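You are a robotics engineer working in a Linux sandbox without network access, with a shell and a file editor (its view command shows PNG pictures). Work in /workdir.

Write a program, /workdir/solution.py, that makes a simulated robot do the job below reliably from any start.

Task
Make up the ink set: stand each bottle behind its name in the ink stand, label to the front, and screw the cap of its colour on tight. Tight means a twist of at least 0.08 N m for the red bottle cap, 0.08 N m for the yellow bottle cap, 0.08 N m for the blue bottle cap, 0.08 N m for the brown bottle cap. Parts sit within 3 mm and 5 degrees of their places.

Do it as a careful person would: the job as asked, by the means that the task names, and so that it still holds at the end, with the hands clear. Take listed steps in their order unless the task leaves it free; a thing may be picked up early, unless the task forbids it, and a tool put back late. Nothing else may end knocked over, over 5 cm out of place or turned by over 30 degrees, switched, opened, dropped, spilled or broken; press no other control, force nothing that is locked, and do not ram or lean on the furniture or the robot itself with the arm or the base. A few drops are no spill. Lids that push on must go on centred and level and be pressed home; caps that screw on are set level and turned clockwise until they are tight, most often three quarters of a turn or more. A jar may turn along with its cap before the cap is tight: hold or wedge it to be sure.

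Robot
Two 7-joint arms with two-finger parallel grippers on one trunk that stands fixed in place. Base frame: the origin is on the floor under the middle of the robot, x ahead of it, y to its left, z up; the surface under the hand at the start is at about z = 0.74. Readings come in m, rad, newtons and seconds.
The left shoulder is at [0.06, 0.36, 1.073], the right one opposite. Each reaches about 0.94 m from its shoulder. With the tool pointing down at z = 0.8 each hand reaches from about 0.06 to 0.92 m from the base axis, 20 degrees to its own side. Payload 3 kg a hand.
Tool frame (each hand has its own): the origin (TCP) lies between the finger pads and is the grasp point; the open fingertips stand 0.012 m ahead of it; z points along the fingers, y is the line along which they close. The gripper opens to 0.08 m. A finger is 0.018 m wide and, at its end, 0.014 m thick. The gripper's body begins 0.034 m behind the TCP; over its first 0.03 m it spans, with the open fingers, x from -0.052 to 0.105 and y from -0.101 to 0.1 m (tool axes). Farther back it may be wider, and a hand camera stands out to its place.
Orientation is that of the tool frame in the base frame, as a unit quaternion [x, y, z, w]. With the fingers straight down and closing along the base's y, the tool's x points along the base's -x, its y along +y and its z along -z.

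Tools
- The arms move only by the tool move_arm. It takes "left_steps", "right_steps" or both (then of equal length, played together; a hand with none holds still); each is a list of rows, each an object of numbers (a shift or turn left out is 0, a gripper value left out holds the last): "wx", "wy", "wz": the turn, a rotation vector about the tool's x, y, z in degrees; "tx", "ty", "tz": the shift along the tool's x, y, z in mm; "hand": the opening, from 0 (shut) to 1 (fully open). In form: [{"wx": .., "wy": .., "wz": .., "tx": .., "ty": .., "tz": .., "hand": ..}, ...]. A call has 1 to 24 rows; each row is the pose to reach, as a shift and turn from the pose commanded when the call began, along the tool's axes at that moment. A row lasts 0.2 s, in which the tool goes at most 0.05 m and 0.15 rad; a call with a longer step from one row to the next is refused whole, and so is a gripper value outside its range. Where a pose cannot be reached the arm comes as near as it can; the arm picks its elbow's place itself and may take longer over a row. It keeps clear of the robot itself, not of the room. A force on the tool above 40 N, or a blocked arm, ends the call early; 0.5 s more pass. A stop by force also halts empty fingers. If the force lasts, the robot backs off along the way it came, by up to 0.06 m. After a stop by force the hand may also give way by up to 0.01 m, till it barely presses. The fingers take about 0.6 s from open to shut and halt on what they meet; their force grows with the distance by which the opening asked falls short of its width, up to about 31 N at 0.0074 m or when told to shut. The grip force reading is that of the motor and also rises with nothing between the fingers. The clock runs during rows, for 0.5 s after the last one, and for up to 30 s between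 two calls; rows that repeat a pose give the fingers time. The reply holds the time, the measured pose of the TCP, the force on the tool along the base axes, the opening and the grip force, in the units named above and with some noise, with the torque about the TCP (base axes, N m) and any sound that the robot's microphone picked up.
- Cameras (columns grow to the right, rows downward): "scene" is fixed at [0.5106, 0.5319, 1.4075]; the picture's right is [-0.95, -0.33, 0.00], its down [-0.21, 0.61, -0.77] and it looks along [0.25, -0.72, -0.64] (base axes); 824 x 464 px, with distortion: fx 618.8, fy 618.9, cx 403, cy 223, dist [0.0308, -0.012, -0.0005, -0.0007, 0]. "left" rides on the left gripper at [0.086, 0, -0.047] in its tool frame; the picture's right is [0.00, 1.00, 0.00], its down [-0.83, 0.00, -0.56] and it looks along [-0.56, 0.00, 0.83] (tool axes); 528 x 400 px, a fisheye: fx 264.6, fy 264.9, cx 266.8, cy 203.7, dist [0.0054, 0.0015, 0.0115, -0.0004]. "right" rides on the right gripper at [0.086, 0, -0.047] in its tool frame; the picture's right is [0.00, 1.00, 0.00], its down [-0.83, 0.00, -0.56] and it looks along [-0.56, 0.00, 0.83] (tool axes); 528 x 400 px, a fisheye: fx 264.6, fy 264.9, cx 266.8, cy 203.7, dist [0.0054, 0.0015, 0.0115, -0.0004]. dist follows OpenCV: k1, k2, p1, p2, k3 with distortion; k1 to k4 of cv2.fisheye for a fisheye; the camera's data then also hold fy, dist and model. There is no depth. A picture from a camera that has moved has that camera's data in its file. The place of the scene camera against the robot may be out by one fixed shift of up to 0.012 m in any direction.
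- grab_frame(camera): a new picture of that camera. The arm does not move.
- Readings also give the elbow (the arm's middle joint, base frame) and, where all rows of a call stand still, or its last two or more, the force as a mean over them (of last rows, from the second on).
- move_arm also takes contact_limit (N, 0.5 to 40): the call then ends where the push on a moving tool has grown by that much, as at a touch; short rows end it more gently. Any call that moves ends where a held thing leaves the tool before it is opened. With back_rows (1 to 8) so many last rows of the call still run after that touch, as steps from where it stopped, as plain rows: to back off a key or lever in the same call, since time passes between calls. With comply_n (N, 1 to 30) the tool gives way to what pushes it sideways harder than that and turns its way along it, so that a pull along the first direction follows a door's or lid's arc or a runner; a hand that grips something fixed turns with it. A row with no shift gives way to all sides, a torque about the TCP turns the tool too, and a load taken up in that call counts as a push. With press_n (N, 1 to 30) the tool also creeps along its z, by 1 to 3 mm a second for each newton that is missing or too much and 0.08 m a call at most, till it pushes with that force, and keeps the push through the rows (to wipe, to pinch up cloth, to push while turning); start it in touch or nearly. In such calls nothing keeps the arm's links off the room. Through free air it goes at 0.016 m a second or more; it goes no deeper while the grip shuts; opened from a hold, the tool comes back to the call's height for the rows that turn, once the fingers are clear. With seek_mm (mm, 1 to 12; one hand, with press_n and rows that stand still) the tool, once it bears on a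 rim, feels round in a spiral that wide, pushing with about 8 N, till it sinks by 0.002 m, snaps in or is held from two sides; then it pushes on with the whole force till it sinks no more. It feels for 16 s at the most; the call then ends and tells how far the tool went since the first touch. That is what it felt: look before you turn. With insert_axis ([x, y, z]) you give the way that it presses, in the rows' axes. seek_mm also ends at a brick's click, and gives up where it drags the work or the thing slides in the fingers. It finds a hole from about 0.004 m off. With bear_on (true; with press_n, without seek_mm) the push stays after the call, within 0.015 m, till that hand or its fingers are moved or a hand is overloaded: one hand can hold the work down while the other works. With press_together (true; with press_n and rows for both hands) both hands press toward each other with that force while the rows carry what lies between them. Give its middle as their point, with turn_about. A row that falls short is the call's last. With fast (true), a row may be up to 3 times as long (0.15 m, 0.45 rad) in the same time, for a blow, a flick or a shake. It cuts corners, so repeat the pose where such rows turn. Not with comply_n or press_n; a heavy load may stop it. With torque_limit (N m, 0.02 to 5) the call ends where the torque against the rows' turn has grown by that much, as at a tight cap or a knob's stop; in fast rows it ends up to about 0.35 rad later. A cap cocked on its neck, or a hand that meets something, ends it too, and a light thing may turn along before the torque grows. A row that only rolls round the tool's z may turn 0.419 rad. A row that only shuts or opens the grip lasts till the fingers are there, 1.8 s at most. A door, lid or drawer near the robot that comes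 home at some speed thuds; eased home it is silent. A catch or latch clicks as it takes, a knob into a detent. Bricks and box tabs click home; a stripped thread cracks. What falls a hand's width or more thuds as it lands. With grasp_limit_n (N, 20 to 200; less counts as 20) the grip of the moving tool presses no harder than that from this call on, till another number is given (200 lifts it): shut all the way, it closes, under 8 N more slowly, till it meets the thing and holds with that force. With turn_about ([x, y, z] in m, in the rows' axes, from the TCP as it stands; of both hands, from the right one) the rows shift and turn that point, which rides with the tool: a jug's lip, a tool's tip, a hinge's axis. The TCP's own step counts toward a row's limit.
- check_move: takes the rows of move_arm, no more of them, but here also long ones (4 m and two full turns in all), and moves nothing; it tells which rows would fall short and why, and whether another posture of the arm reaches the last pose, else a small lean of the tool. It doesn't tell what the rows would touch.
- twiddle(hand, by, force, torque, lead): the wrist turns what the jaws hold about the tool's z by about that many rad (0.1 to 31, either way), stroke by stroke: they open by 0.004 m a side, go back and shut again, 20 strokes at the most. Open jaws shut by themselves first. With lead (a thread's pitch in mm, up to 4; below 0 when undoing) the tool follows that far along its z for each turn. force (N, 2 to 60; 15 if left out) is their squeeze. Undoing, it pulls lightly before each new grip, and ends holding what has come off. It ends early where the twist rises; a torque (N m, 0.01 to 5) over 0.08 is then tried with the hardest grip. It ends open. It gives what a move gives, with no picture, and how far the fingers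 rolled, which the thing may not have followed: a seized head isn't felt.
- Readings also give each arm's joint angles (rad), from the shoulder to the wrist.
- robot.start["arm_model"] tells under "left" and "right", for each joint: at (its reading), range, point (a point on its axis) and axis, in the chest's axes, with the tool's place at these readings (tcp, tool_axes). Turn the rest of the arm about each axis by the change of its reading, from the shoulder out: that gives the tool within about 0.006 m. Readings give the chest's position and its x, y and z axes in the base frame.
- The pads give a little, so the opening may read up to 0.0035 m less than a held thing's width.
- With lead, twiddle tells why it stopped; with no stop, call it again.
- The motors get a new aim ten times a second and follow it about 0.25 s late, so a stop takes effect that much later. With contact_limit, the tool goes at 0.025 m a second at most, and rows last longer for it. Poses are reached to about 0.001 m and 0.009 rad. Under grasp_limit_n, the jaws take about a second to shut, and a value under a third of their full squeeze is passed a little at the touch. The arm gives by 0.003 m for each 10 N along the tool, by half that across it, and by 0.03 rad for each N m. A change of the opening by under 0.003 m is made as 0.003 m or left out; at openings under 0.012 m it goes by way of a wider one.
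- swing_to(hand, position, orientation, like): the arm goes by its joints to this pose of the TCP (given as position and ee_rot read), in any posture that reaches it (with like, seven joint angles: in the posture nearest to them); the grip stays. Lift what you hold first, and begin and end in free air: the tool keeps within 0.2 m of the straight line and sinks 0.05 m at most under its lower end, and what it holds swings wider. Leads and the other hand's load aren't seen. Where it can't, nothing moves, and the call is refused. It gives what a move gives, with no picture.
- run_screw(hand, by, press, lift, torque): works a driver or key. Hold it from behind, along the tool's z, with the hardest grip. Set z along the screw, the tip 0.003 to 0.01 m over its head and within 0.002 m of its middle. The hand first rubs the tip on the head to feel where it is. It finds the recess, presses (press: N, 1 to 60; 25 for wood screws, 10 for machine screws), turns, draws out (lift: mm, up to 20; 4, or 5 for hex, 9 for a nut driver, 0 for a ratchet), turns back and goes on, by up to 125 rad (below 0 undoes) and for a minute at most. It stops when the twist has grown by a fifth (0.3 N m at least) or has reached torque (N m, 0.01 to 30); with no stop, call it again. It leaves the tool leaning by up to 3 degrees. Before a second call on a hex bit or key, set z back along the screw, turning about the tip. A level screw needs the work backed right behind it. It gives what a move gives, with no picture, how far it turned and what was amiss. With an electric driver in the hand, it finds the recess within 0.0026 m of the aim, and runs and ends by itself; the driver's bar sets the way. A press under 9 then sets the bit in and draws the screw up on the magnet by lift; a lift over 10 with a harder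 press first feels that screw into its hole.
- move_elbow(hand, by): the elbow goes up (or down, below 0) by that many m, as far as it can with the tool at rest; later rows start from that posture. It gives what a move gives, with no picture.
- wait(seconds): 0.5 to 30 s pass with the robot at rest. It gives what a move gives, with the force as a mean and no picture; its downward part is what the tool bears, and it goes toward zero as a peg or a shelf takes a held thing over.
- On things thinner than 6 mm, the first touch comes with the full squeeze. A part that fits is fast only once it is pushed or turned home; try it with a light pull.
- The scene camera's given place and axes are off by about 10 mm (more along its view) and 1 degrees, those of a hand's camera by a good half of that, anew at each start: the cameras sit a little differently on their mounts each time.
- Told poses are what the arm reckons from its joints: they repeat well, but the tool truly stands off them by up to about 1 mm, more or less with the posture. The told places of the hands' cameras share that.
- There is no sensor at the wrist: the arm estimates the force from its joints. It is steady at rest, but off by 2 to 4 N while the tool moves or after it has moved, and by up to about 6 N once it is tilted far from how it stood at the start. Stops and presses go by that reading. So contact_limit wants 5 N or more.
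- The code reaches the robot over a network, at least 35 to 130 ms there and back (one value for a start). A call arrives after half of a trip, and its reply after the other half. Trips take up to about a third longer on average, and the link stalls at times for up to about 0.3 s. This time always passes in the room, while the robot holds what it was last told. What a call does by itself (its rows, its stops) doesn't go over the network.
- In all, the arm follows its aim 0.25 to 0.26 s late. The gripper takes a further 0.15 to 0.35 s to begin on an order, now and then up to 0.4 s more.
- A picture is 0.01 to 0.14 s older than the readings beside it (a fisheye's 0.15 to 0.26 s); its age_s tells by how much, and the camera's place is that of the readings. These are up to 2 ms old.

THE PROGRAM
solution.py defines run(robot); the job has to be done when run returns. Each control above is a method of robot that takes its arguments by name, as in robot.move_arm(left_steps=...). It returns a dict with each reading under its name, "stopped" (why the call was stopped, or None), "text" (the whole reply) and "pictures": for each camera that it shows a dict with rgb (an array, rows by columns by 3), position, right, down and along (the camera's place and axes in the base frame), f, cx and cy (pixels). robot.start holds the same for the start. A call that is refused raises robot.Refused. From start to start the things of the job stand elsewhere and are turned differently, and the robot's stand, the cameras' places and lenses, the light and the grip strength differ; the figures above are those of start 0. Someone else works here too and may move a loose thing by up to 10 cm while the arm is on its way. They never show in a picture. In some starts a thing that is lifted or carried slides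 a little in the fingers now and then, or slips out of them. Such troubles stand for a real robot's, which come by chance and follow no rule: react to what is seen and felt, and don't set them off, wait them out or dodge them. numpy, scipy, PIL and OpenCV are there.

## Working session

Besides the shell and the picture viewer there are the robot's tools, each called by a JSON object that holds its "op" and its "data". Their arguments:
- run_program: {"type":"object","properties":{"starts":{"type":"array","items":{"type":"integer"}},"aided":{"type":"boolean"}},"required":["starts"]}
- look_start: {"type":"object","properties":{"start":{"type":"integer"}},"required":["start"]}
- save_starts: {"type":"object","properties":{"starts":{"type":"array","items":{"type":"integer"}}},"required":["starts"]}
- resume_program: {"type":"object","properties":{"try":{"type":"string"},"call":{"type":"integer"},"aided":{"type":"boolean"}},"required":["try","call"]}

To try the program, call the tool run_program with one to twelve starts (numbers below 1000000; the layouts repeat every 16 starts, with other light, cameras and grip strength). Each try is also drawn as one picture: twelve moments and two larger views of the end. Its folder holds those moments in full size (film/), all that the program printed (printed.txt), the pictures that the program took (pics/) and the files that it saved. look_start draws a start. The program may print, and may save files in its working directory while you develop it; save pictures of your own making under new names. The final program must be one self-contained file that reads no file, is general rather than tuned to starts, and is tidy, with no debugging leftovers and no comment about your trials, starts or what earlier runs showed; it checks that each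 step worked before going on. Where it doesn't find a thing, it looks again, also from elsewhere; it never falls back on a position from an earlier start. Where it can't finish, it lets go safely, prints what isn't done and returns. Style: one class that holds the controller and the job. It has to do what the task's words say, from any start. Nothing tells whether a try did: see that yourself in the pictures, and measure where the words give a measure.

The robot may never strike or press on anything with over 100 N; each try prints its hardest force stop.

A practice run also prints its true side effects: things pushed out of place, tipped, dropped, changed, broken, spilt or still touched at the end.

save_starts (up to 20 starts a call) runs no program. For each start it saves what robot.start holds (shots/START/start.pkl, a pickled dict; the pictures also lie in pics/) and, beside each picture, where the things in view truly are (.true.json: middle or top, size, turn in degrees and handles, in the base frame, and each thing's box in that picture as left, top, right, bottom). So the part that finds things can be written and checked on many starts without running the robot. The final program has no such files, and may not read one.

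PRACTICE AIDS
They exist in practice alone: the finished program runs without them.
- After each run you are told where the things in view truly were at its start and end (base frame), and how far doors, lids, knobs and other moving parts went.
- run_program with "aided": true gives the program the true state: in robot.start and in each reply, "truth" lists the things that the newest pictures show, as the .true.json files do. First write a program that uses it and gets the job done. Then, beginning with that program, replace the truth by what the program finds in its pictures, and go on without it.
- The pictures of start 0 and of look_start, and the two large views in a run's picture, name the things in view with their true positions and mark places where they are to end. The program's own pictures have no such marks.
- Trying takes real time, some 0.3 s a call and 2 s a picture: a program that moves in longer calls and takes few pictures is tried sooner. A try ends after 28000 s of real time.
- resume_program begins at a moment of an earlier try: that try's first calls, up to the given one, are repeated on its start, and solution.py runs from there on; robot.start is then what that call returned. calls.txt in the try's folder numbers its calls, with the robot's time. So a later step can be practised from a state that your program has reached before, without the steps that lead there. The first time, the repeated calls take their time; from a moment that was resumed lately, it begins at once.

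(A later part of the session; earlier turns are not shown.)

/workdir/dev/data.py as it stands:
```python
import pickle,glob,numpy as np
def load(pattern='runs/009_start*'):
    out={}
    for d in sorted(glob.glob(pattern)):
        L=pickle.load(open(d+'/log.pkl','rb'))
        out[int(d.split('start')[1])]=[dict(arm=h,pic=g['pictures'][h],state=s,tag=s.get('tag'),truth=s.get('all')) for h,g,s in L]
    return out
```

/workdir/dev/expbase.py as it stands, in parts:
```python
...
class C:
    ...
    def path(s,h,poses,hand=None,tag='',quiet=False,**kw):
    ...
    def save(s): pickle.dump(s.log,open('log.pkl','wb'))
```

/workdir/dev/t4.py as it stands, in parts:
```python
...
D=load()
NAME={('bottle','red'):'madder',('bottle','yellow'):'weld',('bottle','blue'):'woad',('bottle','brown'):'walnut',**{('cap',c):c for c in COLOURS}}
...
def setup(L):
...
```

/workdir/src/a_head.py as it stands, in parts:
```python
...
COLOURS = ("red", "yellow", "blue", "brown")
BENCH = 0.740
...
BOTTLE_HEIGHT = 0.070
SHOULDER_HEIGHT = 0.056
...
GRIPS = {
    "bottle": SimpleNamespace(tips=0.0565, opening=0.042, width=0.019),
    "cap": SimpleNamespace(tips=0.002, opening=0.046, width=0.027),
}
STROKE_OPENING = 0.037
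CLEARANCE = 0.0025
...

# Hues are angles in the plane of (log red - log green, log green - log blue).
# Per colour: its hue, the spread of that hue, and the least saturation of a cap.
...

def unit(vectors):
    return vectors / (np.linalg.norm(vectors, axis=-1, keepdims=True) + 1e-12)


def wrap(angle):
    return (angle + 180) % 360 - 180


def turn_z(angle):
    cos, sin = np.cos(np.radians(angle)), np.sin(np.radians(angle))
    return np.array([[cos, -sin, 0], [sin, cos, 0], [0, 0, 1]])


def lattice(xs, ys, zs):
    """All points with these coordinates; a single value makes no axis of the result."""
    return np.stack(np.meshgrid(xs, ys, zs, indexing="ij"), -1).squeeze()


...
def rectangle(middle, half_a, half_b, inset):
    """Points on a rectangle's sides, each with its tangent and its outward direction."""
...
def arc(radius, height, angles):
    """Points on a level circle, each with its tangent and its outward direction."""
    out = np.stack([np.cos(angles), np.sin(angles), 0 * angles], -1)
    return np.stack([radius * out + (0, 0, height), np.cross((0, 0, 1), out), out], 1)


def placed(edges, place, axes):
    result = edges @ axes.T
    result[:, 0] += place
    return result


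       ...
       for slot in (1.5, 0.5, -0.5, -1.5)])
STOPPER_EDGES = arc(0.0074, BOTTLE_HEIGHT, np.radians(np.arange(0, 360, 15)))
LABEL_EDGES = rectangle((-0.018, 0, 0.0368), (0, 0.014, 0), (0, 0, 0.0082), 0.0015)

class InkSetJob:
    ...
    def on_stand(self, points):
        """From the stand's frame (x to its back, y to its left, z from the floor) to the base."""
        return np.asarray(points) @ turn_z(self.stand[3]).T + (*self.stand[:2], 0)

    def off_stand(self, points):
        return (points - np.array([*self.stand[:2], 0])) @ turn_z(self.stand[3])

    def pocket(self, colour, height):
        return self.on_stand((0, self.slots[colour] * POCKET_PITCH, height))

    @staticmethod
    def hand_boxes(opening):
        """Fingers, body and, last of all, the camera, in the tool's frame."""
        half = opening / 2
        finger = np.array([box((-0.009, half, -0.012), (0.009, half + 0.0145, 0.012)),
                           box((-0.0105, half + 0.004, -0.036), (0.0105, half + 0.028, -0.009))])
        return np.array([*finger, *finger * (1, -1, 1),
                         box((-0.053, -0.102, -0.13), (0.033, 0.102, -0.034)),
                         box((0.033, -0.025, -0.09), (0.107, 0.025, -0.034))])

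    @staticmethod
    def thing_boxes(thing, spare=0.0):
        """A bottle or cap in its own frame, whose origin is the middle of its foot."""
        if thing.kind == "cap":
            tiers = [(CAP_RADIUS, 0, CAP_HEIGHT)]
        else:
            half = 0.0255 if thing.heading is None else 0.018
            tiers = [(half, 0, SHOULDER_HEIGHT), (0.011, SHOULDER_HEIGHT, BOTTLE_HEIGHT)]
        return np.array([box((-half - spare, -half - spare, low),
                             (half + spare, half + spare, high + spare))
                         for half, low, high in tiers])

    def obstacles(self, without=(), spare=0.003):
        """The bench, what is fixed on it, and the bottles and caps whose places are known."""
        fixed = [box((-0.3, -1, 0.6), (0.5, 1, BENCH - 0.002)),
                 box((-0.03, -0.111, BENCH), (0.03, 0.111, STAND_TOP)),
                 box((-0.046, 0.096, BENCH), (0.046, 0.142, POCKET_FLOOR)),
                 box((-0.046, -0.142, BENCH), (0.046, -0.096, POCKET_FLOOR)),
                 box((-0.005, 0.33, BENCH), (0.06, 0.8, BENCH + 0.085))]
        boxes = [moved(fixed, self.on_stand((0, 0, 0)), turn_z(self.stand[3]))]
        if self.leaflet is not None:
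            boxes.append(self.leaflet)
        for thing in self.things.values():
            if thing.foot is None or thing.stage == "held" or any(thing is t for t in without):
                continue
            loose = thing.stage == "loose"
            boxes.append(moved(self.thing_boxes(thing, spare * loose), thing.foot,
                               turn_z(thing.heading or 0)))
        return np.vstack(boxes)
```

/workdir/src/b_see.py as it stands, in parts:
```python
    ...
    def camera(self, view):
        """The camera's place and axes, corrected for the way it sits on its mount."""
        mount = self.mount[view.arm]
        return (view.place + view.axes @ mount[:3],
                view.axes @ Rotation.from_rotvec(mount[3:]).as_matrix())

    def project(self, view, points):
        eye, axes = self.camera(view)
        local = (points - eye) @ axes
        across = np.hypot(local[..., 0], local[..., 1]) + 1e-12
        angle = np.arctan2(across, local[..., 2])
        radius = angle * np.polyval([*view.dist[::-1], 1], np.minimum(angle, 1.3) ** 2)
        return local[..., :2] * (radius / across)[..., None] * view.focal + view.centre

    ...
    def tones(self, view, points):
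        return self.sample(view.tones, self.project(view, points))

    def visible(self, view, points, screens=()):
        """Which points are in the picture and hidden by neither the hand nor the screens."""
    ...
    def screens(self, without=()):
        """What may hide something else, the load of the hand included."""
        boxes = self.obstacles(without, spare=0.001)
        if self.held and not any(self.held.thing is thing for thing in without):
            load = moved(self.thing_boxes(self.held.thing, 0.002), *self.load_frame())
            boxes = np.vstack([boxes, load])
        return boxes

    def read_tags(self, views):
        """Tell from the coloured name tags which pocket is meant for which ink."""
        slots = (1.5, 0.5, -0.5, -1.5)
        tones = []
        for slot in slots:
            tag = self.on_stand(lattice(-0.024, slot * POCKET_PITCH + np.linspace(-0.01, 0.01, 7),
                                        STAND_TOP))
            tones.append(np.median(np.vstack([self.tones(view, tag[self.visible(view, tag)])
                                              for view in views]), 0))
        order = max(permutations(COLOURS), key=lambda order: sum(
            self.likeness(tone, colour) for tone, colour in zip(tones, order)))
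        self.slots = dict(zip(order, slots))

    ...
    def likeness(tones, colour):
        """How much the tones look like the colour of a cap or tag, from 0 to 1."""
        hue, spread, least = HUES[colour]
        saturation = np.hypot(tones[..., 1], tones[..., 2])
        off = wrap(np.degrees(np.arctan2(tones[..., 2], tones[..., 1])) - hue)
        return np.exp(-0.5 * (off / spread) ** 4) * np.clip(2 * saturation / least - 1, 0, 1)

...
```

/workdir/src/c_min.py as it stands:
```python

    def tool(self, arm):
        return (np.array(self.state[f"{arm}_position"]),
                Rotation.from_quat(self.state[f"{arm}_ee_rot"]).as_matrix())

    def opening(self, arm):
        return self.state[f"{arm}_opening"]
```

View /workdir/pics/m.png

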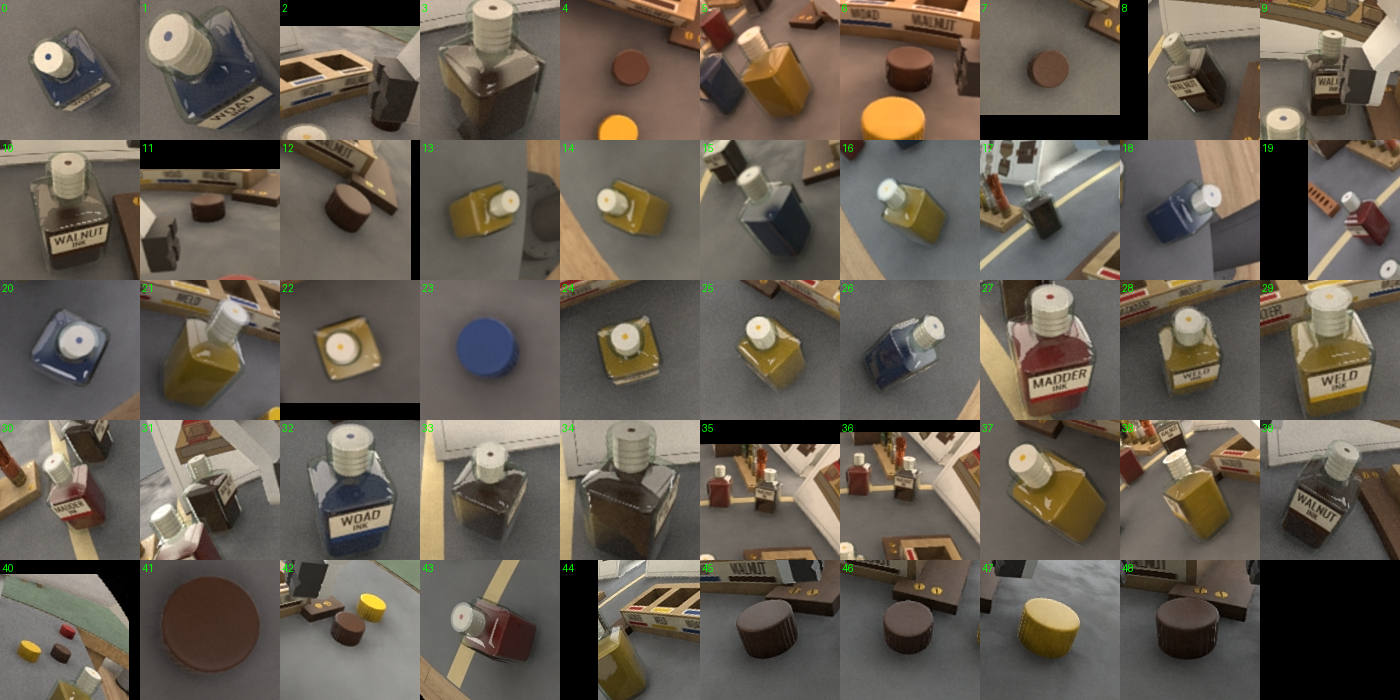

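```bash
cd /workdir && cat > dev/t6.py <<'E'
import sys,time; sys.path.insert(0,'dev')
from t4 import *
import collections
np.set_printoptions(precision=2,suppress=True,linewidth=200)
def cylinder(radius, low, high, eye):
    bearing = np.arctan2(eye[1], eye[0])
    flank = np.arccos(min(radius / (np.hypot(*eye[:2]) + 1e-9), 1))
    sides = arc(radius, 0, bearing + np.repeat([flank, -flank], 5))
    sides[:, 0, 2] = np.tile(np.linspace(low+.002, high-.002, 5), 2)
    sides[:, 1] = (0, 0, 1)
    return np.vstack([sides, arc(radius, low, bearing + flank * np.linspace(-0.9, 0.9, 12)), arc(radius, high, bearing + np.pi + (np.pi - flank) * np.linspace(-0.9, 0.9, 14))])
S=collections.defaultdict(list); Q=[];Lb=[];C=[]
for s,L in D.items():
    j,view=setup(L)
    for i,e in enumerate(L):
        for k,t in j.things.items():
            tr=[b for n,b in e['truth'].items() if n.startswith(NAME[k])] or [b for n,b in L[-1]['truth'].items() if n.startswith(NAME[k])]
            t.foot=np.array([*tr[0]['centre'][:2],BENCH]); t.heading=tr[0]['yaw']+90
        v=view(e); eye=j.camera(v)[0]
        for k,t in j.things.items():
            d=np.linalg.norm(t.foot-eye); sc=j.screens(without=[t])
            body=t.foot+lattice((-0.02,0.02),(-0.02,0.02),(0.005,GRIPS[k[0]].tips+0.014))
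            if not (j.visible(v,body,sc).all() and d<0.4): continue
            if k[0]=='bottle':
                inside = t.foot + lattice(*[np.linspace(-0.011, 0.011, 6)] * 2, np.linspace(0.008, 0.042, 6)).reshape(-1,3)
                T=j.tones(v,inside); dark=T[:,0]-np.hypot(T[:,1],T[:,2])*0.6
                o=np.argsort(dark); S[k].append(np.median(T[o[:len(o)//3]],0))
                if d<0.2:
                    x,m=j.fit([v],lambda x,_:placed(cylinder(x[2],x[3],.070,eye-t.foot),t.foot+[x[0],x[1],0],np.eye(3)),np.array([0,0,.0074,.058]),[.001,.001,.001,.002],(5,4,3,2,2),(.3,.35,.35),sc)
                    if len(m)==36: Q.append([*x*1000,m[:10].mean(),m[10:22].mean(),m[22:].mean()])
                    face=abs(wrap(np.degrees(np.arctan2(*(t.foot-eye)[1::-1]))-t.heading))
                    if face<35:
                        x,m=j.fit([v],lambda x,_:placed(np.vstack([cylinder(.0074,.058,.070,(eye-t.foot)@turn_z(t.heading))[22:],STOPPER_EDGES,rectangle((-0.018, 0, .0368), (0, .014, 0), (0, 0, .0082), 0.0015)*np.array([[1,x[4]/.014,x[5]/.0082],[1,1,1],[1,1,1]])+np.array([[0,0,x[3]-.0368*x[5]/.0082],[0,0,0],[0,0,0]])]),t.foot+[x[0],x[1],0],turn_z(t.heading+x[2])),np.array([0,0,0,.0368,.014,.0082]),[.001,.001,2,.002,.001,.001],(5,4,3,2,2),(.3,.35,.35),sc)
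                        Lb.append([*x[:2]*1000,x[2],*x[3:]*1000,m.mean()])
            else:
                inside = t.foot + lattice(*[np.linspace(-0.008, 0.008, 5)] * 2, np.linspace(0.002, 0.014, 4)).reshape(-1,3)
                T=j.tones(v,inside); S[k].append(T.mean(0))
                if d<0.2:
                    x,m=j.fit([v],lambda x,_:placed(cylinder(x[2],x[3],.0157,eye-t.foot),t.foot+[x[0],x[1],0],np.eye(3)),np.array([0,0,.014,0.0003]),[.001,.001,.001,.001],(5,4,3,2,2),None,sc)
                    if len(m)==36: C.append([*x*1000,m[:10].mean(),m[10:22].mean(),m[22:].mean()])
for k in sorted(S):
    f=np.array(S[k]); f=np.c_[f,np.degrees(np.arctan2(f[:,2],f[:,1])),np.hypot(f[:,1],f[:,2])]
    print('%-20s n%3d'%(k,len(f)),' '.join('%s[%5.2f %5.2f %5.2f %5.2f %5.2f]'%(n,*np.percentile(f[:,i],[0,5,50,95,100])) for i,n in enumerate(['L','a','b','h','s'])))
for n,a in (('stopper',Q),('label',Lb),('cap',C)): print(n,len(a)); print(np.percentile(a,[10,50,90],axis=0))
E
python dev/t6.py
```

```text
('bottle', 'blue')   n 58 L[-1.14 -1.03 -0.78 -0.56 -0.46] a[-0.27 -0.22 -0.12 -0.06  0.00] b[-0.36 -0.28 -0.23 -0.16 -0.11] h[-141.37 -132.44 -118.09 -108.85 -88.71] s[ 0.11  0.17  0.26  0.37  0.45]
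('bottle', 'brown')  n 41 L[-1.45 -1.25 -1.00 -0.73 -0.66] a[ 0.07  0.10  0.15  0.23  0.24] b[ 0.09  0.13  0.19  0.29  0.39] h[35.03 38.55 48.97 67.93 69.67] s[ 0.15  0.19  0.25  0.36  0.43]
('bottle', 'red')    n 42 L[-1.23 -1.09 -0.77 -0.63 -0.35] a[ 0.30  0.53  0.65  0.78  1.00] b[ 0.05  0.08  0.14  0.18  0.20] h[ 4.79  5.73 11.84 16.98 25.17] s[ 0.33  0.54  0.66  0.79  1.01]
('bottle', 'yellow') n 82 L[-0.86 -0.79 -0.49 -0.28 -0.09] a[ 0.08  0.17  0.18  0.20  0.21] b[ 0.42  0.73  0.88  1.07  1.20] h[72.24 76.75 78.49 80.13 80.72] s[ 0.43  0.75  0.91  1.09  1.22]
('cap', 'blue')      n 62 L[-0.75 -0.55 -0.36 -0.19 -0.12] a[-0.31 -0.30 -0.25 -0.17 -0.14] b[-0.48 -0.47 -0.43 -0.33 -0.28] h[-123.26 -122.75 -120.20 -116.03 -114.71] s[ 0.31  0.38  0.50  0.55  0.57]
('cap', 'brown')     n101 L[-1.08 -0.81 -0.56 -0.36 -0.22] a[ 0.18  0.22  0.28  0.32  0.34] b[ 0.10  0.13  0.19  0.24  0.25] h[26.47 30.04 33.91 37.25 41.07] s[ 0.22  0.26  0.34  0.40  0.42]
('cap', 'red')       n 64 L[-0.76 -0.71 -0.45 -0.26 -0.22] a[ 0.71  0.77  1.00  1.10  1.12] b[ 0.03  0.04  0.08  0.11  0.12] h[ 2.25  2.89  4.92  6.13  6.98] s[ 0.71  0.77  1.01  1.11  1.12]
('cap', 'yellow')    n106 L[-0.38 -0.26 -0.01  0.21  0.32] a[ 0.11  0.16  0.20  0.22  0.23] b[ 0.89  0.96  1.25  1.48  1.59] h[77.39 78.57 81.08 83.07 85.32] s[ 0.91  0.98  1.27  1.50  1.60]
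stopper 53
[[-0.37 -0.79  7.25 55.2   0.6   0.27  0.5 ]
 [ 0.09 -0.09  7.35 56.08  0.8   0.83  1.  ]
 [ 0.54  0.86  7.6  58.22  1.    1.    1.  ]]
label 23
[[-0.11 -1.05 -0.24 36.49 14.05  8.08  0.7 ]
 [ 0.21 -0.24  0.11 36.84 14.16  8.22  1.  ]
 [ 0.86  0.73  0.44 37.36 14.27  8.48  1.  ]]
cap 103
[[-0.42 -0.7  13.68  0.31  0.7   0.92  0.79]
 [ 0.37  0.51 13.85  0.52  0.9   1.    1.  ]
 [ 0.79  1.14 14.02  0.81  1.    1.    1.  ]]
```

```bash
cd /workdir && python - <<'E'
import re
a=open('src/a_head.py').read()
i=a.index('# Hues are angles'); k=a.index('def unit(')
a=a[:i]+'''# A tone is a colour against the grey of the bench, in logarithms:
# its brightness, red less green, and green less blue.
TONES = {
    "bottle": {"red": (-0.8, 0.65, 0.13), "yellow": (-0.5, 0.18, 0.88),
               "blue": (-0.8, -0.13, -0.23), "brown": (-1.0, 0.16, 0.21)},
    "cap": {"red": (-0.45, 0.95, 0.08), "yellow": (0.0, 0.2, 1.25),
            "blue": (-0.37, -0.24, -0.41), "brown": (-0.58, 0.27, 0.19)},
}


'''+a[k:]
i=a.index('def placed('); 
a=a[:i]+'''def silhouette(radius, low, high, eye):
    """The outline of an upright cylinder as it shows from the eye."""
    bearing = np.arctan2(eye[1], eye[0])
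    flank = np.arccos(min(radius / (np.hypot(*eye[:2]) + 1e-9), 1))
    sides = arc(radius, 0, bearing + np.repeat([flank, -flank], 4))
    sides[:, 0, 2] = np.tile(np.linspace(low + 0.003, high - 0.003, 4), 2)
    sides[:, 1] = (0, 0, 1)
    near = bearing + flank * np.linspace(-0.9, 0.9, 14)
    far = bearing + np.pi + (np.pi - flank) * np.linspace(-0.9, 0.9, 14)
    bottom, top = arc(radius, low, near), arc(radius, high, far if eye[2] > high else near)
    bottom[:, 2, 2], top[:, 2, 2] = -1, 1
    if flank > 0.7:
        bottom[:, 2, :2] = top[:, 2, :2] = 0
    return np.vstack([sides, bottom, top])


'''+a[i:]
a=a.replace('''    bottom[:, 2, 2], top[:, 2, 2] = -1, 1
    if flank > 0.7:
        bottom[:, 2, :2] = top[:, 2, :2] = 0
''','''    if eye[2] <= high:
        top[:, 2] = (0, 0, 1)
''')
a=a.replace('STOPPER_EDGES = arc(0.0074, BOTTLE_HEIGHT, np.radians(np.arange(0, 360, 15)))\n','')
a=a.replace('(0, 0.014, 0), (0, 0, 0.0082)','(0, 0.01415, 0), (0, 0, 0.0082)')
open('src/a_head.py','w').write(a)
b=open('src/b_see.py').read()
b=b.replace('''        order = max(permutations(COLOURS), key=lambda order: sum(
            self.likeness(tone, colour) for tone, colour in zip(tones, order)))''','''        order = min(permutations(COLOURS), key=lambda order: sum(
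            self.mismatch(tone, "cap", colour) for tone, colour in zip(tones, order)))''')
i=b.index('    @staticmethod\n    def likeness')
b=b[:i]+'''    @staticmethod
    def mismatch(tones, kind, colour):
        """How far tones are from that of an ink or a cap, in units of its usual variation."""
        usual = np.array(TONES[kind][colour])
        variation = (0.25, 0.06, 0.07) + abs(usual) * (0, 0.15, 0.15)
        return np.linalg.norm((tones - usual) / variation, axis=-1)

    def colour_at(self, view, kind, foot, screens):
        """The colour of the ink or the cap that would stand here, or None if it is none."""
        across = np.linspace(-0.009, 0.009, 6)
        heights = (0.008, 0.042) if kind == "bottle" else (0.002, 0.014)
        inside = foot + lattice(across, across, np.linspace(*heights, 6))
        tones = self.tones(view, inside[self.visible(view, inside, screens)])
        if len(tones) < 120:
            return None
        if kind == "bottle":
            # Glass mirrors the room, so only the deepest tones are the ink's own.
            depth = np.argsort(tones[:, 0] - 0.6 * np.hypot(tones[:, 1], tones[:, 2]))
            tones = tones[depth[:len(tones) // 3]]
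        misses = [self.mismatch(tones.mean(0), kind, colour) for colour in COLOURS]
        return COLOURS[np.argmin(misses)] if min(misses) < 3 else None

    def fit_thing(self, view, kind, foot, axes, spread, search, screens, label=False, azimuth=0):
        """Fit a cap, or a bottle's stopper and label, by shifting and turning it about its grip.

        The spread is that of three shifts and three turns in axes turned by the azimuth, and
        `search` is how far off the thing may be.
        """
        eye, frame = self.camera(view)[0], turn_z(azimuth)
        pivot = GRIPS[kind].tips + 0.008
        reach = max(search * view.focal[0] / np.linalg.norm(foot + (0, 0, pivot) - eye), 3)

        def posed(values):
            turned = Rotation.from_rotvec(frame @ values[3:], degrees=True).as_matrix() @ axes
            return foot + frame @ values[:3] + pivot * (axes - turned)[:, 2], turned

        def model(values, _):
            place, turned = posed(values)
            edges = silhouette(*CYLINDERS[kind], (eye - place) @ turned)
            return placed(np.vstack([edges, LABEL_EDGES]) if label else edges, place, turned)

        values, matched = self.fit([view], model, np.zeros(6), np.add(spread, 1e-7),
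                                   (*np.geomspace(reach, 2, 4), 2),
                                   (0.3, 0.35, 0.35) if kind == "bottle" else None, screens)
        place, turned = posed(values)
        return SimpleNamespace(foot=place, axes=turned, count=matched.sum(),
                               share=matched.sum() / max(len(matched), 1),
                               heading=np.degrees(np.arctan2(turned[1, 0], turned[0, 0])))

    def label_heading(self, view, foot, screens):
        """The heading of a bottle whose label shows (0: the label faces -x), or None."""
        across = np.linspace(-0.012, 0.012, 9)
        paper = lattice(-0.018, across, np.linspace(0.031, 0.043, 5))
        ink = lattice(-0.016, across, np.linspace(0.012, 0.026, 5))
        ahead = foot - self.camera(view)[0]
        headings = np.degrees(np.arctan2(ahead[1], ahead[0])) + np.arange(-60, 61, 3)
        points = np.array([[paper, ink] @ turn_z(heading).T for heading in headings]) + foot
        tones = self.tones(view, points)
        light = np.clip(tones[..., 0] - np.hypot(tones[..., 1], tones[..., 2]) / 2, -0.6, 0.1)
        scores = -np.diff(light.mean((2, 3)))[:, 0]
        scores *= self.visible(view, points, screens).mean((1, 2, 3)) > 0.85
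        if scores.max() < 0.3:
            return None
        fit = self.fit_thing(view, "bottle", foot, turn_z(headings[scores.argmax()]),
                             (0.0005, 0.0005, 0, 0, 0, 8), 0.002, screens, label=True)
        return fit.heading if fit.count > 45 and fit.share > 0.7 else None

    def in_sight(self, view, kind, feet, screens):
        """Whether things at these places would show near enough and steeply enough to judge."""
        top = feet + (0, 0, CYLINDERS[kind][2])
        rays = self.camera(view)[0] - top
        distance = np.linalg.norm(rays, axis=-1)
        rim = top[..., None, :] + lattice((-0.008, 0.008), (-0.008, 0.008), 0).reshape(-1, 3)
        return ((distance < 0.4) & (rays[..., 2] > 0.4 * distance)
                & self.visible(view, rim, screens).all(-1))

    def candidates(self, view, thing, screens):
        """The places on the free bench where a thing may be, the likeliest first."""
        radius, low, high = CYLINDERS[thing.kind]
        feet = self.on_stand(lattice(np.arange(-0.27, 0.15, 0.002), np.arange(-0.42, 0.44, 0.002),
                                     BENCH))
        tones = self.tones(view, feet + (0, 0, (low + 2 * high) / 3))
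        if thing.kind == "bottle":
            values = np.clip(tones[..., 0] / 0.3 - 0.8, 0, 1)
            values *= np.hypot(tones[..., 1], tones[..., 2]) < 0.2
        else:
            usual = np.array(TONES["cap"][thing.colour])[1:]
            along = tones[..., 1:] @ unit(usual)
            aside = abs(tones[..., 1:] @ (unit(usual)[::-1] * (1, -1)))
            values = np.clip(1.5 * (along - aside) / np.linalg.norm(usual), 0, 1)
        radii = np.hypot(*np.mgrid[-12:13, -12:13]) * 0.002
        disc, ring = radii <= radius, abs(radii - radius - 0.006) <= 0.003
        scores = cv2.filter2D(values.astype(np.float32), -1, disc / disc.sum() - ring / ring.sum())
        peaks = (scores > 0.25) & (scores == cv2.dilate(scores, np.ones((9, 9))))
        feet = feet[peaks][np.argsort(-scores[peaks])]
        free = (abs(self.off_stand(feet)[:, :2]) > (0.04, 0.148)).any(-1)
        for other in self.things.values():
            if other.foot is not None and other.stage != "held":
                free &= np.linalg.norm(feet - other.foot, axis=1) > 0.024
        return feet[free & self.in_sight(view, thing.kind, feet, screens)][:12]

    def recognise(self, view, thing, foot, screens, share):
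        """The exact place of a thing if it stands at about this one, else None."""
        if self.colour_at(view, thing.kind, foot, screens) != thing.colour:
            return None
        fit = self.fit_thing(view, thing.kind, foot, np.eye(3), (0.003, 0.003, 0, 0, 0, 0),
                             0.004, screens)
        return fit.foot if fit.count >= 14 and fit.share >= share else None

    def note(self, view):
        """Bring the places of the loose things up to date with a picture."""
        eye = self.camera(view)[0]
        loose = [thing for thing in self.things.values() if thing.stage == "loose"]
        for thing in loose:
            if thing.foot is None:
                continue
            screens = self.screens(without=[thing])
            distance = np.linalg.norm(thing.foot - eye)
            if not self.in_sight(view, thing.kind, thing.foot, screens):
                continue
            foot = self.recognise(view, thing, thing.foot, screens, 0.45)
            body = thing.foot + lattice((-0.014, 0.014), (-0.014, 0.014), 0.008)
            if foot is not None:
                self.record(view, thing, foot, screens)
            elif distance < 0.28 and self.visible(view, body, screens).all():
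                thing.foot = thing.heading = None
        for thing in loose:
            if thing.foot is not None:
                continue
            screens = self.screens()
            for candidate in self.candidates(view, thing, screens):
                foot = self.recognise(view, thing, candidate, screens, 0.7)
                if foot is not None:
                    thing.seen_from = np.inf
                    self.record(view, thing, foot, screens)
                    break

    def record(self, view, thing, foot, screens):
        """Take over a sighting unless an earlier one was much nearer."""
        distance = np.linalg.norm(foot - self.camera(view)[0])
        near = distance < max(thing.seen_from, 0.2)
        if near:
            thing.foot, thing.seen_from = foot, distance
        if thing.kind == "bottle" and distance < 0.33 and (near or thing.heading is None):
            heading = self.label_heading(view, foot, screens)
            thing.heading = thing.heading if heading is None else heading
'''
open('src/b_see.py','w').write(b)
a=open('src/a_head.py').read()
a=a.replace('STROKE_OPENING =','''# Radius, foot and top of what is round on them: a bottle's white stopper, a cap as a whole.
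CYLINDERS = {"bottle": (0.00735, SHOULDER_HEIGHT, BOTTLE_HEIGHT), "cap": (0.01385, 0.0004, 0.0157)}
STROKE_OPENING =''',1)
open('src/a_head.py','w').write(a)
E
cat src/a_head.py src/b_see.py src/c_min.py > dev/inkv.py
cat > dev/t5.py <<'E'
import sys,time; sys.path.insert(0,'dev')
from t4 import *
from PIL import Image, ImageDraw
np.set_printoptions(precision=2,suppress=True,linewidth=200)
tiles=[]; tot=0; lab=[0,0]; errs=[]; tv=[]
for s,L in D.items():
    j,view=setup(L)
    for i,e in enumerate(L):
        TR={}
        def reset():
            for k,t in j.things.items():
                tr=[b for n,b in e['truth'].items() if n.startswith(NAME[k])] or [b for n,b in L[-1]['truth'].items() if n.startswith(NAME[k])]
                t.foot=np.array([*tr[0]['centre'][:2],BENCH]); t.heading=tr[0]['yaw']+90; TR[k]=(t.foot,t.heading); t.seen_from=np.inf
        reset(); v=view(e); eye=j.camera(v)[0]
        VIS={k:j.in_sight(v,k[0],t.foot,j.screens(without=[t])) and np.linalg.norm(t.foot-eye)<0.28 and j.visible(v,t.foot+lattice((-0.014, 0.014), (-0.014, 0.014), 0.008),j.screens(without=[t])).all() for k,t in j.things.items()}
        for mode in ['track','search']:
            reset()
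            for t in j.things.values():
                t.heading=None
                t.foot=None if mode=='search' else t.foot+[*np.random.default_rng(i).normal(0,.001,2),0]
            t0=time.time(); j.note(v); tv.append(time.time()-t0)
            for k,t in j.things.items():
                f=t.foot; tf,th=TR[k]; d=np.linalg.norm(tf-eye); vis=VIS[k]; tot+=vis; bad=None
                if f is None and vis: bad='miss'
                elif f is not None and np.linalg.norm(f-tf)>0.003+0.012*d: bad='wrong %.0f'%(1000*np.linalg.norm(f-tf))
                elif f is not None and d<0.2 and t.seen_from<1: errs.append(np.linalg.norm(f-tf)*1000)
                if k[0]=='bottle' and f is not None and not bad and mode=='track':
                    h=t.heading; face=abs(wrap(np.degrees(np.arctan2(*(f-eye)[1::-1]))-th))
                    if h is not None and abs(wrap(h-th))>4: bad='heading %d'%wrap(h-th)
                    if face<45 and vis:
                        lab[0]+=1; lab[1]+=h is not None
                        if h is None: bad='nolabel %d'%face
                if bad:
                    p=tf if f is None else f; sc=j.screens(without=[t])
                    fit=j.fit_thing(v,k[0],p,np.eye(3),(.003,.003,0,0,0,0),.004,sc)
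                    print(len(tiles),mode,s,i,e['tag'],*k,bad,'d%.2f'%d,'n',fit.count,'sh%.2f'%fit.share,j.colour_at(v,k[0],p,sc))
                    px=j.project(v,p+(0,0,.04 if k[0]=='bottle' else .008)); im=Image.fromarray(e['pic']['rgb']).crop((int(px[0])-70,int(px[1])-70,int(px[0])+70,int(px[1])+70)).rotate(180)
                    ImageDraw.Draw(im).text((2,2),str(len(tiles)),fill=(0,255,0)); tiles.append(im)
print(tot,lab,np.percentile(errs,[50,90,100]),np.mean(tv[::2]),np.mean(tv[1::2]))
W=Image.new('RGB',(1400,140*((len(tiles)+9)//10)))
for k,im in enumerate(tiles): W.paste(im,(140*(k%10),140*(k//10)))
W.save('pics/m.png')
E
python dev/t5.py
```

```text
0 search 32 5 cal cap blue miss d0.27 n 31 sh0.91 blue
1 search 32 7 hover madder bottle red miss d0.15 n 30 sh0.83 red
2 track 32 8 high weld bottle blue nolabel 30 d0.19 n 36 sh1.00 blue
3 search 32 9 hover weld bottle yellow miss d0.15 n 18 sh0.50 yellow
4 search 32 9 hover weld cap yellow miss d0.23 n 36 sh1.00 yellow
5 search 32 10 high woad bottle red miss d0.25 n 23 sh0.64 red
6 search 32 10 high woad bottle yellow miss d0.22 n 31 sh0.86 yellow
7 search 32 11 hover woad bottle blue miss d0.15 n 25 sh0.69 blue
8 search 32 13 hover walnut bottle brown miss d0.14 n 32 sh0.89 brown
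9 search 32 19 hover red cap yellow miss d0.20 n 36 sh1.00 yellow
10 search 32 20 high yellow cap red miss d0.25 n 35 sh0.97 red
11 search 32 20 high yellow cap blue miss d0.22 n 33 sh0.92 blue
12 search 32 25 hover brown cap blue miss d0.16 n 33 sh0.92 blue
13 search 34 2 cal bottle blue miss d0.23 n 32 sh0.89 blue
14 track 34 7 hover madder bottle red nolabel 10 d0.16 n 24 sh0.67 red
15 search 34 7 hover madder bottle red miss d0.16 n 24 sh0.67 red
16 track 34 8 high weld bottle brown nolabel 6 d0.19 n 36 sh1.00 brown
17 search 34 8 high weld bottle blue miss d0.19 n 36 sh1.00 blue
18 search 34 9 hover weld bottle yellow miss d0.16 n 33 sh0.92 yellow
19 search 34 9 hover weld bottle brown miss d0.14 n 36 sh1.00 brown
20 search 34 10 high woad bottle yellow miss d0.25 n 31 sh0.86 yellow
21 search 34 11 hover woad bottle blue miss d0.16 n 30 sh0.83 blue
22 search 34 11 hover woad bottle brown miss d0.17 n 28 sh0.78 brown
23 search 34 11 hover woad cap yellow miss d0.21 n 34 sh0.94 yellow
24 track 34 13 hover walnut bottle blue nolabel 36 d0.17 n 24 sh0.67 blue
25 search 34 13 hover walnut bottle blue miss d0.17 n 24 sh0.67 blue
26 search 34 13 hover walnut bottle brown miss d0.16 n 26 sh0.72 brown
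27 search 34 15 cal bottle blue miss d0.25 n 28 sh0.78 blue
28 search 34 18 high red cap yellow miss d0.22 n 36 sh1.00 yellow
29 search 34 20 high yellow bottle blue miss d0.19 n 25 sh0.69 blue
30 search 34 21 hover yellow cap brown miss d0.18 n 35 sh0.97 brown
31 search 34 23 hover blue cap blue miss d0.13 n 34 sh0.94 blue
32 search 34 24 high brown cap blue miss d0.24 n 35 sh0.97 blue
33 track 35 3 cal bottle yellow nolabel 10 d0.21 n 28 sh0.78 yellow
34 search 35 5 cal bottle brown miss d0.26 n 23 sh0.64 brown
35 search 35 8 high weld bottle blue miss d0.25 n 33 sh0.92 blue
36 search 35 9 hover weld bottle yellow miss d0.17 n 32 sh0.89 yellow
37 search 35 10 high woad bottle brown miss d0.27 n 34 sh0.94 brown
38 search 35 11 hover woad bottle blue miss d0.17 n 33 sh0.92 blue
39 search 35 18 high red cap yellow miss d0.27 n 35 sh0.97 yellow
40 search 35 20 high yellow cap brown miss d0.21 n 36 sh1.00 brown
41 search 35 21 hover yellow cap brown miss d0.19 n 35 sh0.97 brown
42 search 36 7 hover madder bottle red miss d0.18 n 22 sh0.61 red
43 search 36 8 high weld bottle red miss d0.26 n 31 sh0.86 red
44 search 36 8 high weld bottle blue miss d0.26 n 32 sh0.89 blue
45 search 36 9 hover weld bottle yellow miss d0.18 n 22 sh0.61 yellow
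46 search 36 9 hover weld bottle blue miss d0.22 n 19 sh0.53 blue
47 track 36 11 hover woad bottle yellow nolabel 8 d0.19 n 27 sh0.75 yellow
48 search 36 11 hover woad bottle yellow miss d0.19 n 27 sh0.75 yellow
49 search 36 11 hover woad bottle blue miss d0.18 n 27 sh0.75 blue
50 search 36 13 hover walnut bottle brown miss d0.18 n 31 sh0.86 brown
51 search 36 15 cal bottle yellow miss d0.26 n 18 sh0.50 yellow
52 search 36 18 high red cap blue miss d0.25 n 30 sh0.83 blue
53 search 36 18 high red cap brown miss d0.23 n 35 sh0.97 brown
54 search 36 21 hover yellow cap red miss d0.13 n 35 sh0.97 red
55 search 36 21 hover yellow cap yellow miss d0.13 n 32 sh0.89 yellow
56 search 36 23 hover blue cap blue miss d0.13 n 31 sh0.86 blue
57 search 36 24 high brown cap blue miss d0.21 n 32 sh0.89 blue
58 search 36 25 hover brown cap blue miss d0.18 n 33 sh1.00 blue
59 search 38 2 cal bottle blue miss d0.25 n 23 sh0.64 blue
60 track 38 7 hover madder bottle red nolabel 15 d0.17 n 24 sh0.67 red
61 search 38 7 hover madder bottle red miss d0.17 n 24 sh0.67 red
62 search 38 9 hover weld bottle yellow miss d0.17 n 27 sh0.75 yellow
63 search 38 9 hover weld bottle brown miss d0.16 n 22 sh0.61 brown
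64 search 38 11 hover woad bottle blue miss d0.17 n 25 sh0.69 blue
65 search 38 11 hover woad cap yellow miss d0.20 n 35 sh0.97 yellow
66 search 38 12 high walnut bottle red miss d0.26 n 25 sh0.69 red
67 search 38 12 high walnut bottle yellow miss d0.23 n 32 sh0.89 yellow
68 search 38 13 hover walnut bottle yellow miss d0.19 n 21 sh0.58 yellow
69 search 38 13 hover walnut bottle brown miss d0.17 n 23 sh0.64 brown
70 search 38 14 cal bottle yellow miss d0.21 n 32 sh0.89 None
71 search 38 17 cal cap red miss d0.25 n 34 sh0.94 red
72 search 38 20 high yellow bottle blue miss d0.19 n 24 sh0.67 blue
73 search 38 20 high yellow cap red miss d0.26 n 35 sh0.97 red
74 search 38 22 high blue cap brown miss d0.20 n 26 sh0.72 brown
75 search 38 24 high brown cap yellow miss d0.23 n 36 sh1.00 yellow
76 search 38 25 hover brown cap blue miss d0.10 n 24 sh0.67 blue
77 track 39 3 cal bottle yellow nolabel 0 d0.21 n 36 sh1.00 yellow
78 track 39 7 hover madder bottle red nolabel 16 d0.16 n 23 sh0.64 red
79 search 39 7 hover madder bottle red miss d0.16 n 23 sh0.64 red
80 search 39 8 high weld bottle yellow miss d0.20 n 29 sh0.81 yellow
81 track 39 9 hover weld bottle yellow nolabel 16 d0.16 n 19 sh0.53 yellow
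82 search 39 9 hover weld bottle yellow miss d0.16 n 19 sh0.53 yellow
83 search 39 9 hover weld cap yellow miss d0.24 n 36 sh1.00 yellow
84 search 39 10 high woad bottle red miss d0.24 n 25 sh0.69 red
85 search 39 11 hover woad bottle blue miss d0.16 n 25 sh0.69 blue
86 search 39 12 high walnut bottle brown miss d0.19 n 25 sh0.69 brown
87 search 39 13 hover walnut bottle brown miss d0.15 n 21 sh0.58 brown
88 search 39 19 hover red cap yellow miss d0.14 n 36 sh1.00 yellow
89 search 39 23 hover blue cap blue miss d0.12 n 35 sh0.97 blue
90 search 41 7 hover madder bottle red miss d0.17 n 34 sh0.94 red
91 search 41 7 hover madder bottle brown miss d0.19 n 33 sh0.92 brown
92 search 41 9 hover weld bottle yellow miss d0.17 n 31 sh0.86 yellow
93 search 41 9 hover weld bottle blue miss d0.17 n 35 sh0.97 blue
94 search 41 9 hover weld cap brown miss d0.27 n 36 sh1.00 brown
95 search 41 11 hover woad bottle yellow miss d0.19 n 27 sh0.75 yellow
96 search 41 11 hover woad bottle blue miss d0.17 n 36 sh1.00 blue
97 search 41 12 high walnut bottle blue miss d0.24 n 33 sh0.92 blue
98 search 41 13 hover walnut bottle brown miss d0.17 n 32 sh0.89 brown
99 search 41 15 cal bottle yellow miss d0.25 n 28 sh0.78 yellow
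100 search 41 18 high red cap yellow miss d0.28 n 36 sh1.00 yellow
101 search 41 20 high yellow cap brown miss d0.13 n 23 sh0.64 brown
102 search 41 21 hover yellow cap brown miss d0.09 n 18 sh0.50 brown
103 search 44 5 cal bottle brown miss d0.22 n 35 sh0.97 brown
104 search 44 5 cal cap yellow miss d0.28 n 35 sh0.97 yellow
105 search 44 7 hover madder bottle red miss d0.17 n 25 sh0.69 red
106 search 44 7 hover madder bottle blue miss d0.21 n 26 sh0.72 blue
107 search 44 8 high weld bottle brown miss d0.24 n 31 sh0.86 brown
108 search 44 8 high weld cap brown miss d0.27 n 33 sh0.92 brown
109 search 44 9 hover weld bottle yellow miss d0.16 n 28 sh0.78 yellow
110 search 44 9 hover weld cap brown miss d0.24 n 33 sh0.92 brown
111 search 44 11 hover woad bottle red miss d0.19 n 27 sh0.75 red
112 search 44 11 hover woad bottle blue miss d0.17 n 27 sh0.75 blue
113 search 44 12 high walnut bottle red miss d0.23 n 26 sh0.72 red
114 search 44 13 hover walnut bottle brown miss d0.17 n 33 sh0.92 brown
115 search 44 15 cal bottle yellow miss d0.26 n 29 sh0.81 yellow
116 search 44 18 high red cap blue miss d0.25 n 35 sh0.97 blue
117 search 44 19 hover red cap red miss d0.13 n 35 sh0.97 red
118 search 44 21 hover yellow cap yellow miss d0.13 n 32 sh0.89 yellow
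119 search 44 21 hover yellow cap brown miss d0.14 n 33 sh0.92 brown
120 search 44 22 high blue cap yellow miss d0.25 n 33 sh0.92 yellow
121 search 44 24 high brown cap yellow miss d0.17 n 33 sh0.92 yellow
122 search 44 25 hover brown cap yellow miss d0.14 n 31 sh0.86 yellow
123 search 44 25 hover brown cap brown miss d0.13 n 33 sh0.92 brown
868 [73, 63] [0.95 1.64 2.37] 0.04861732285756331 0.15385861007066873
```

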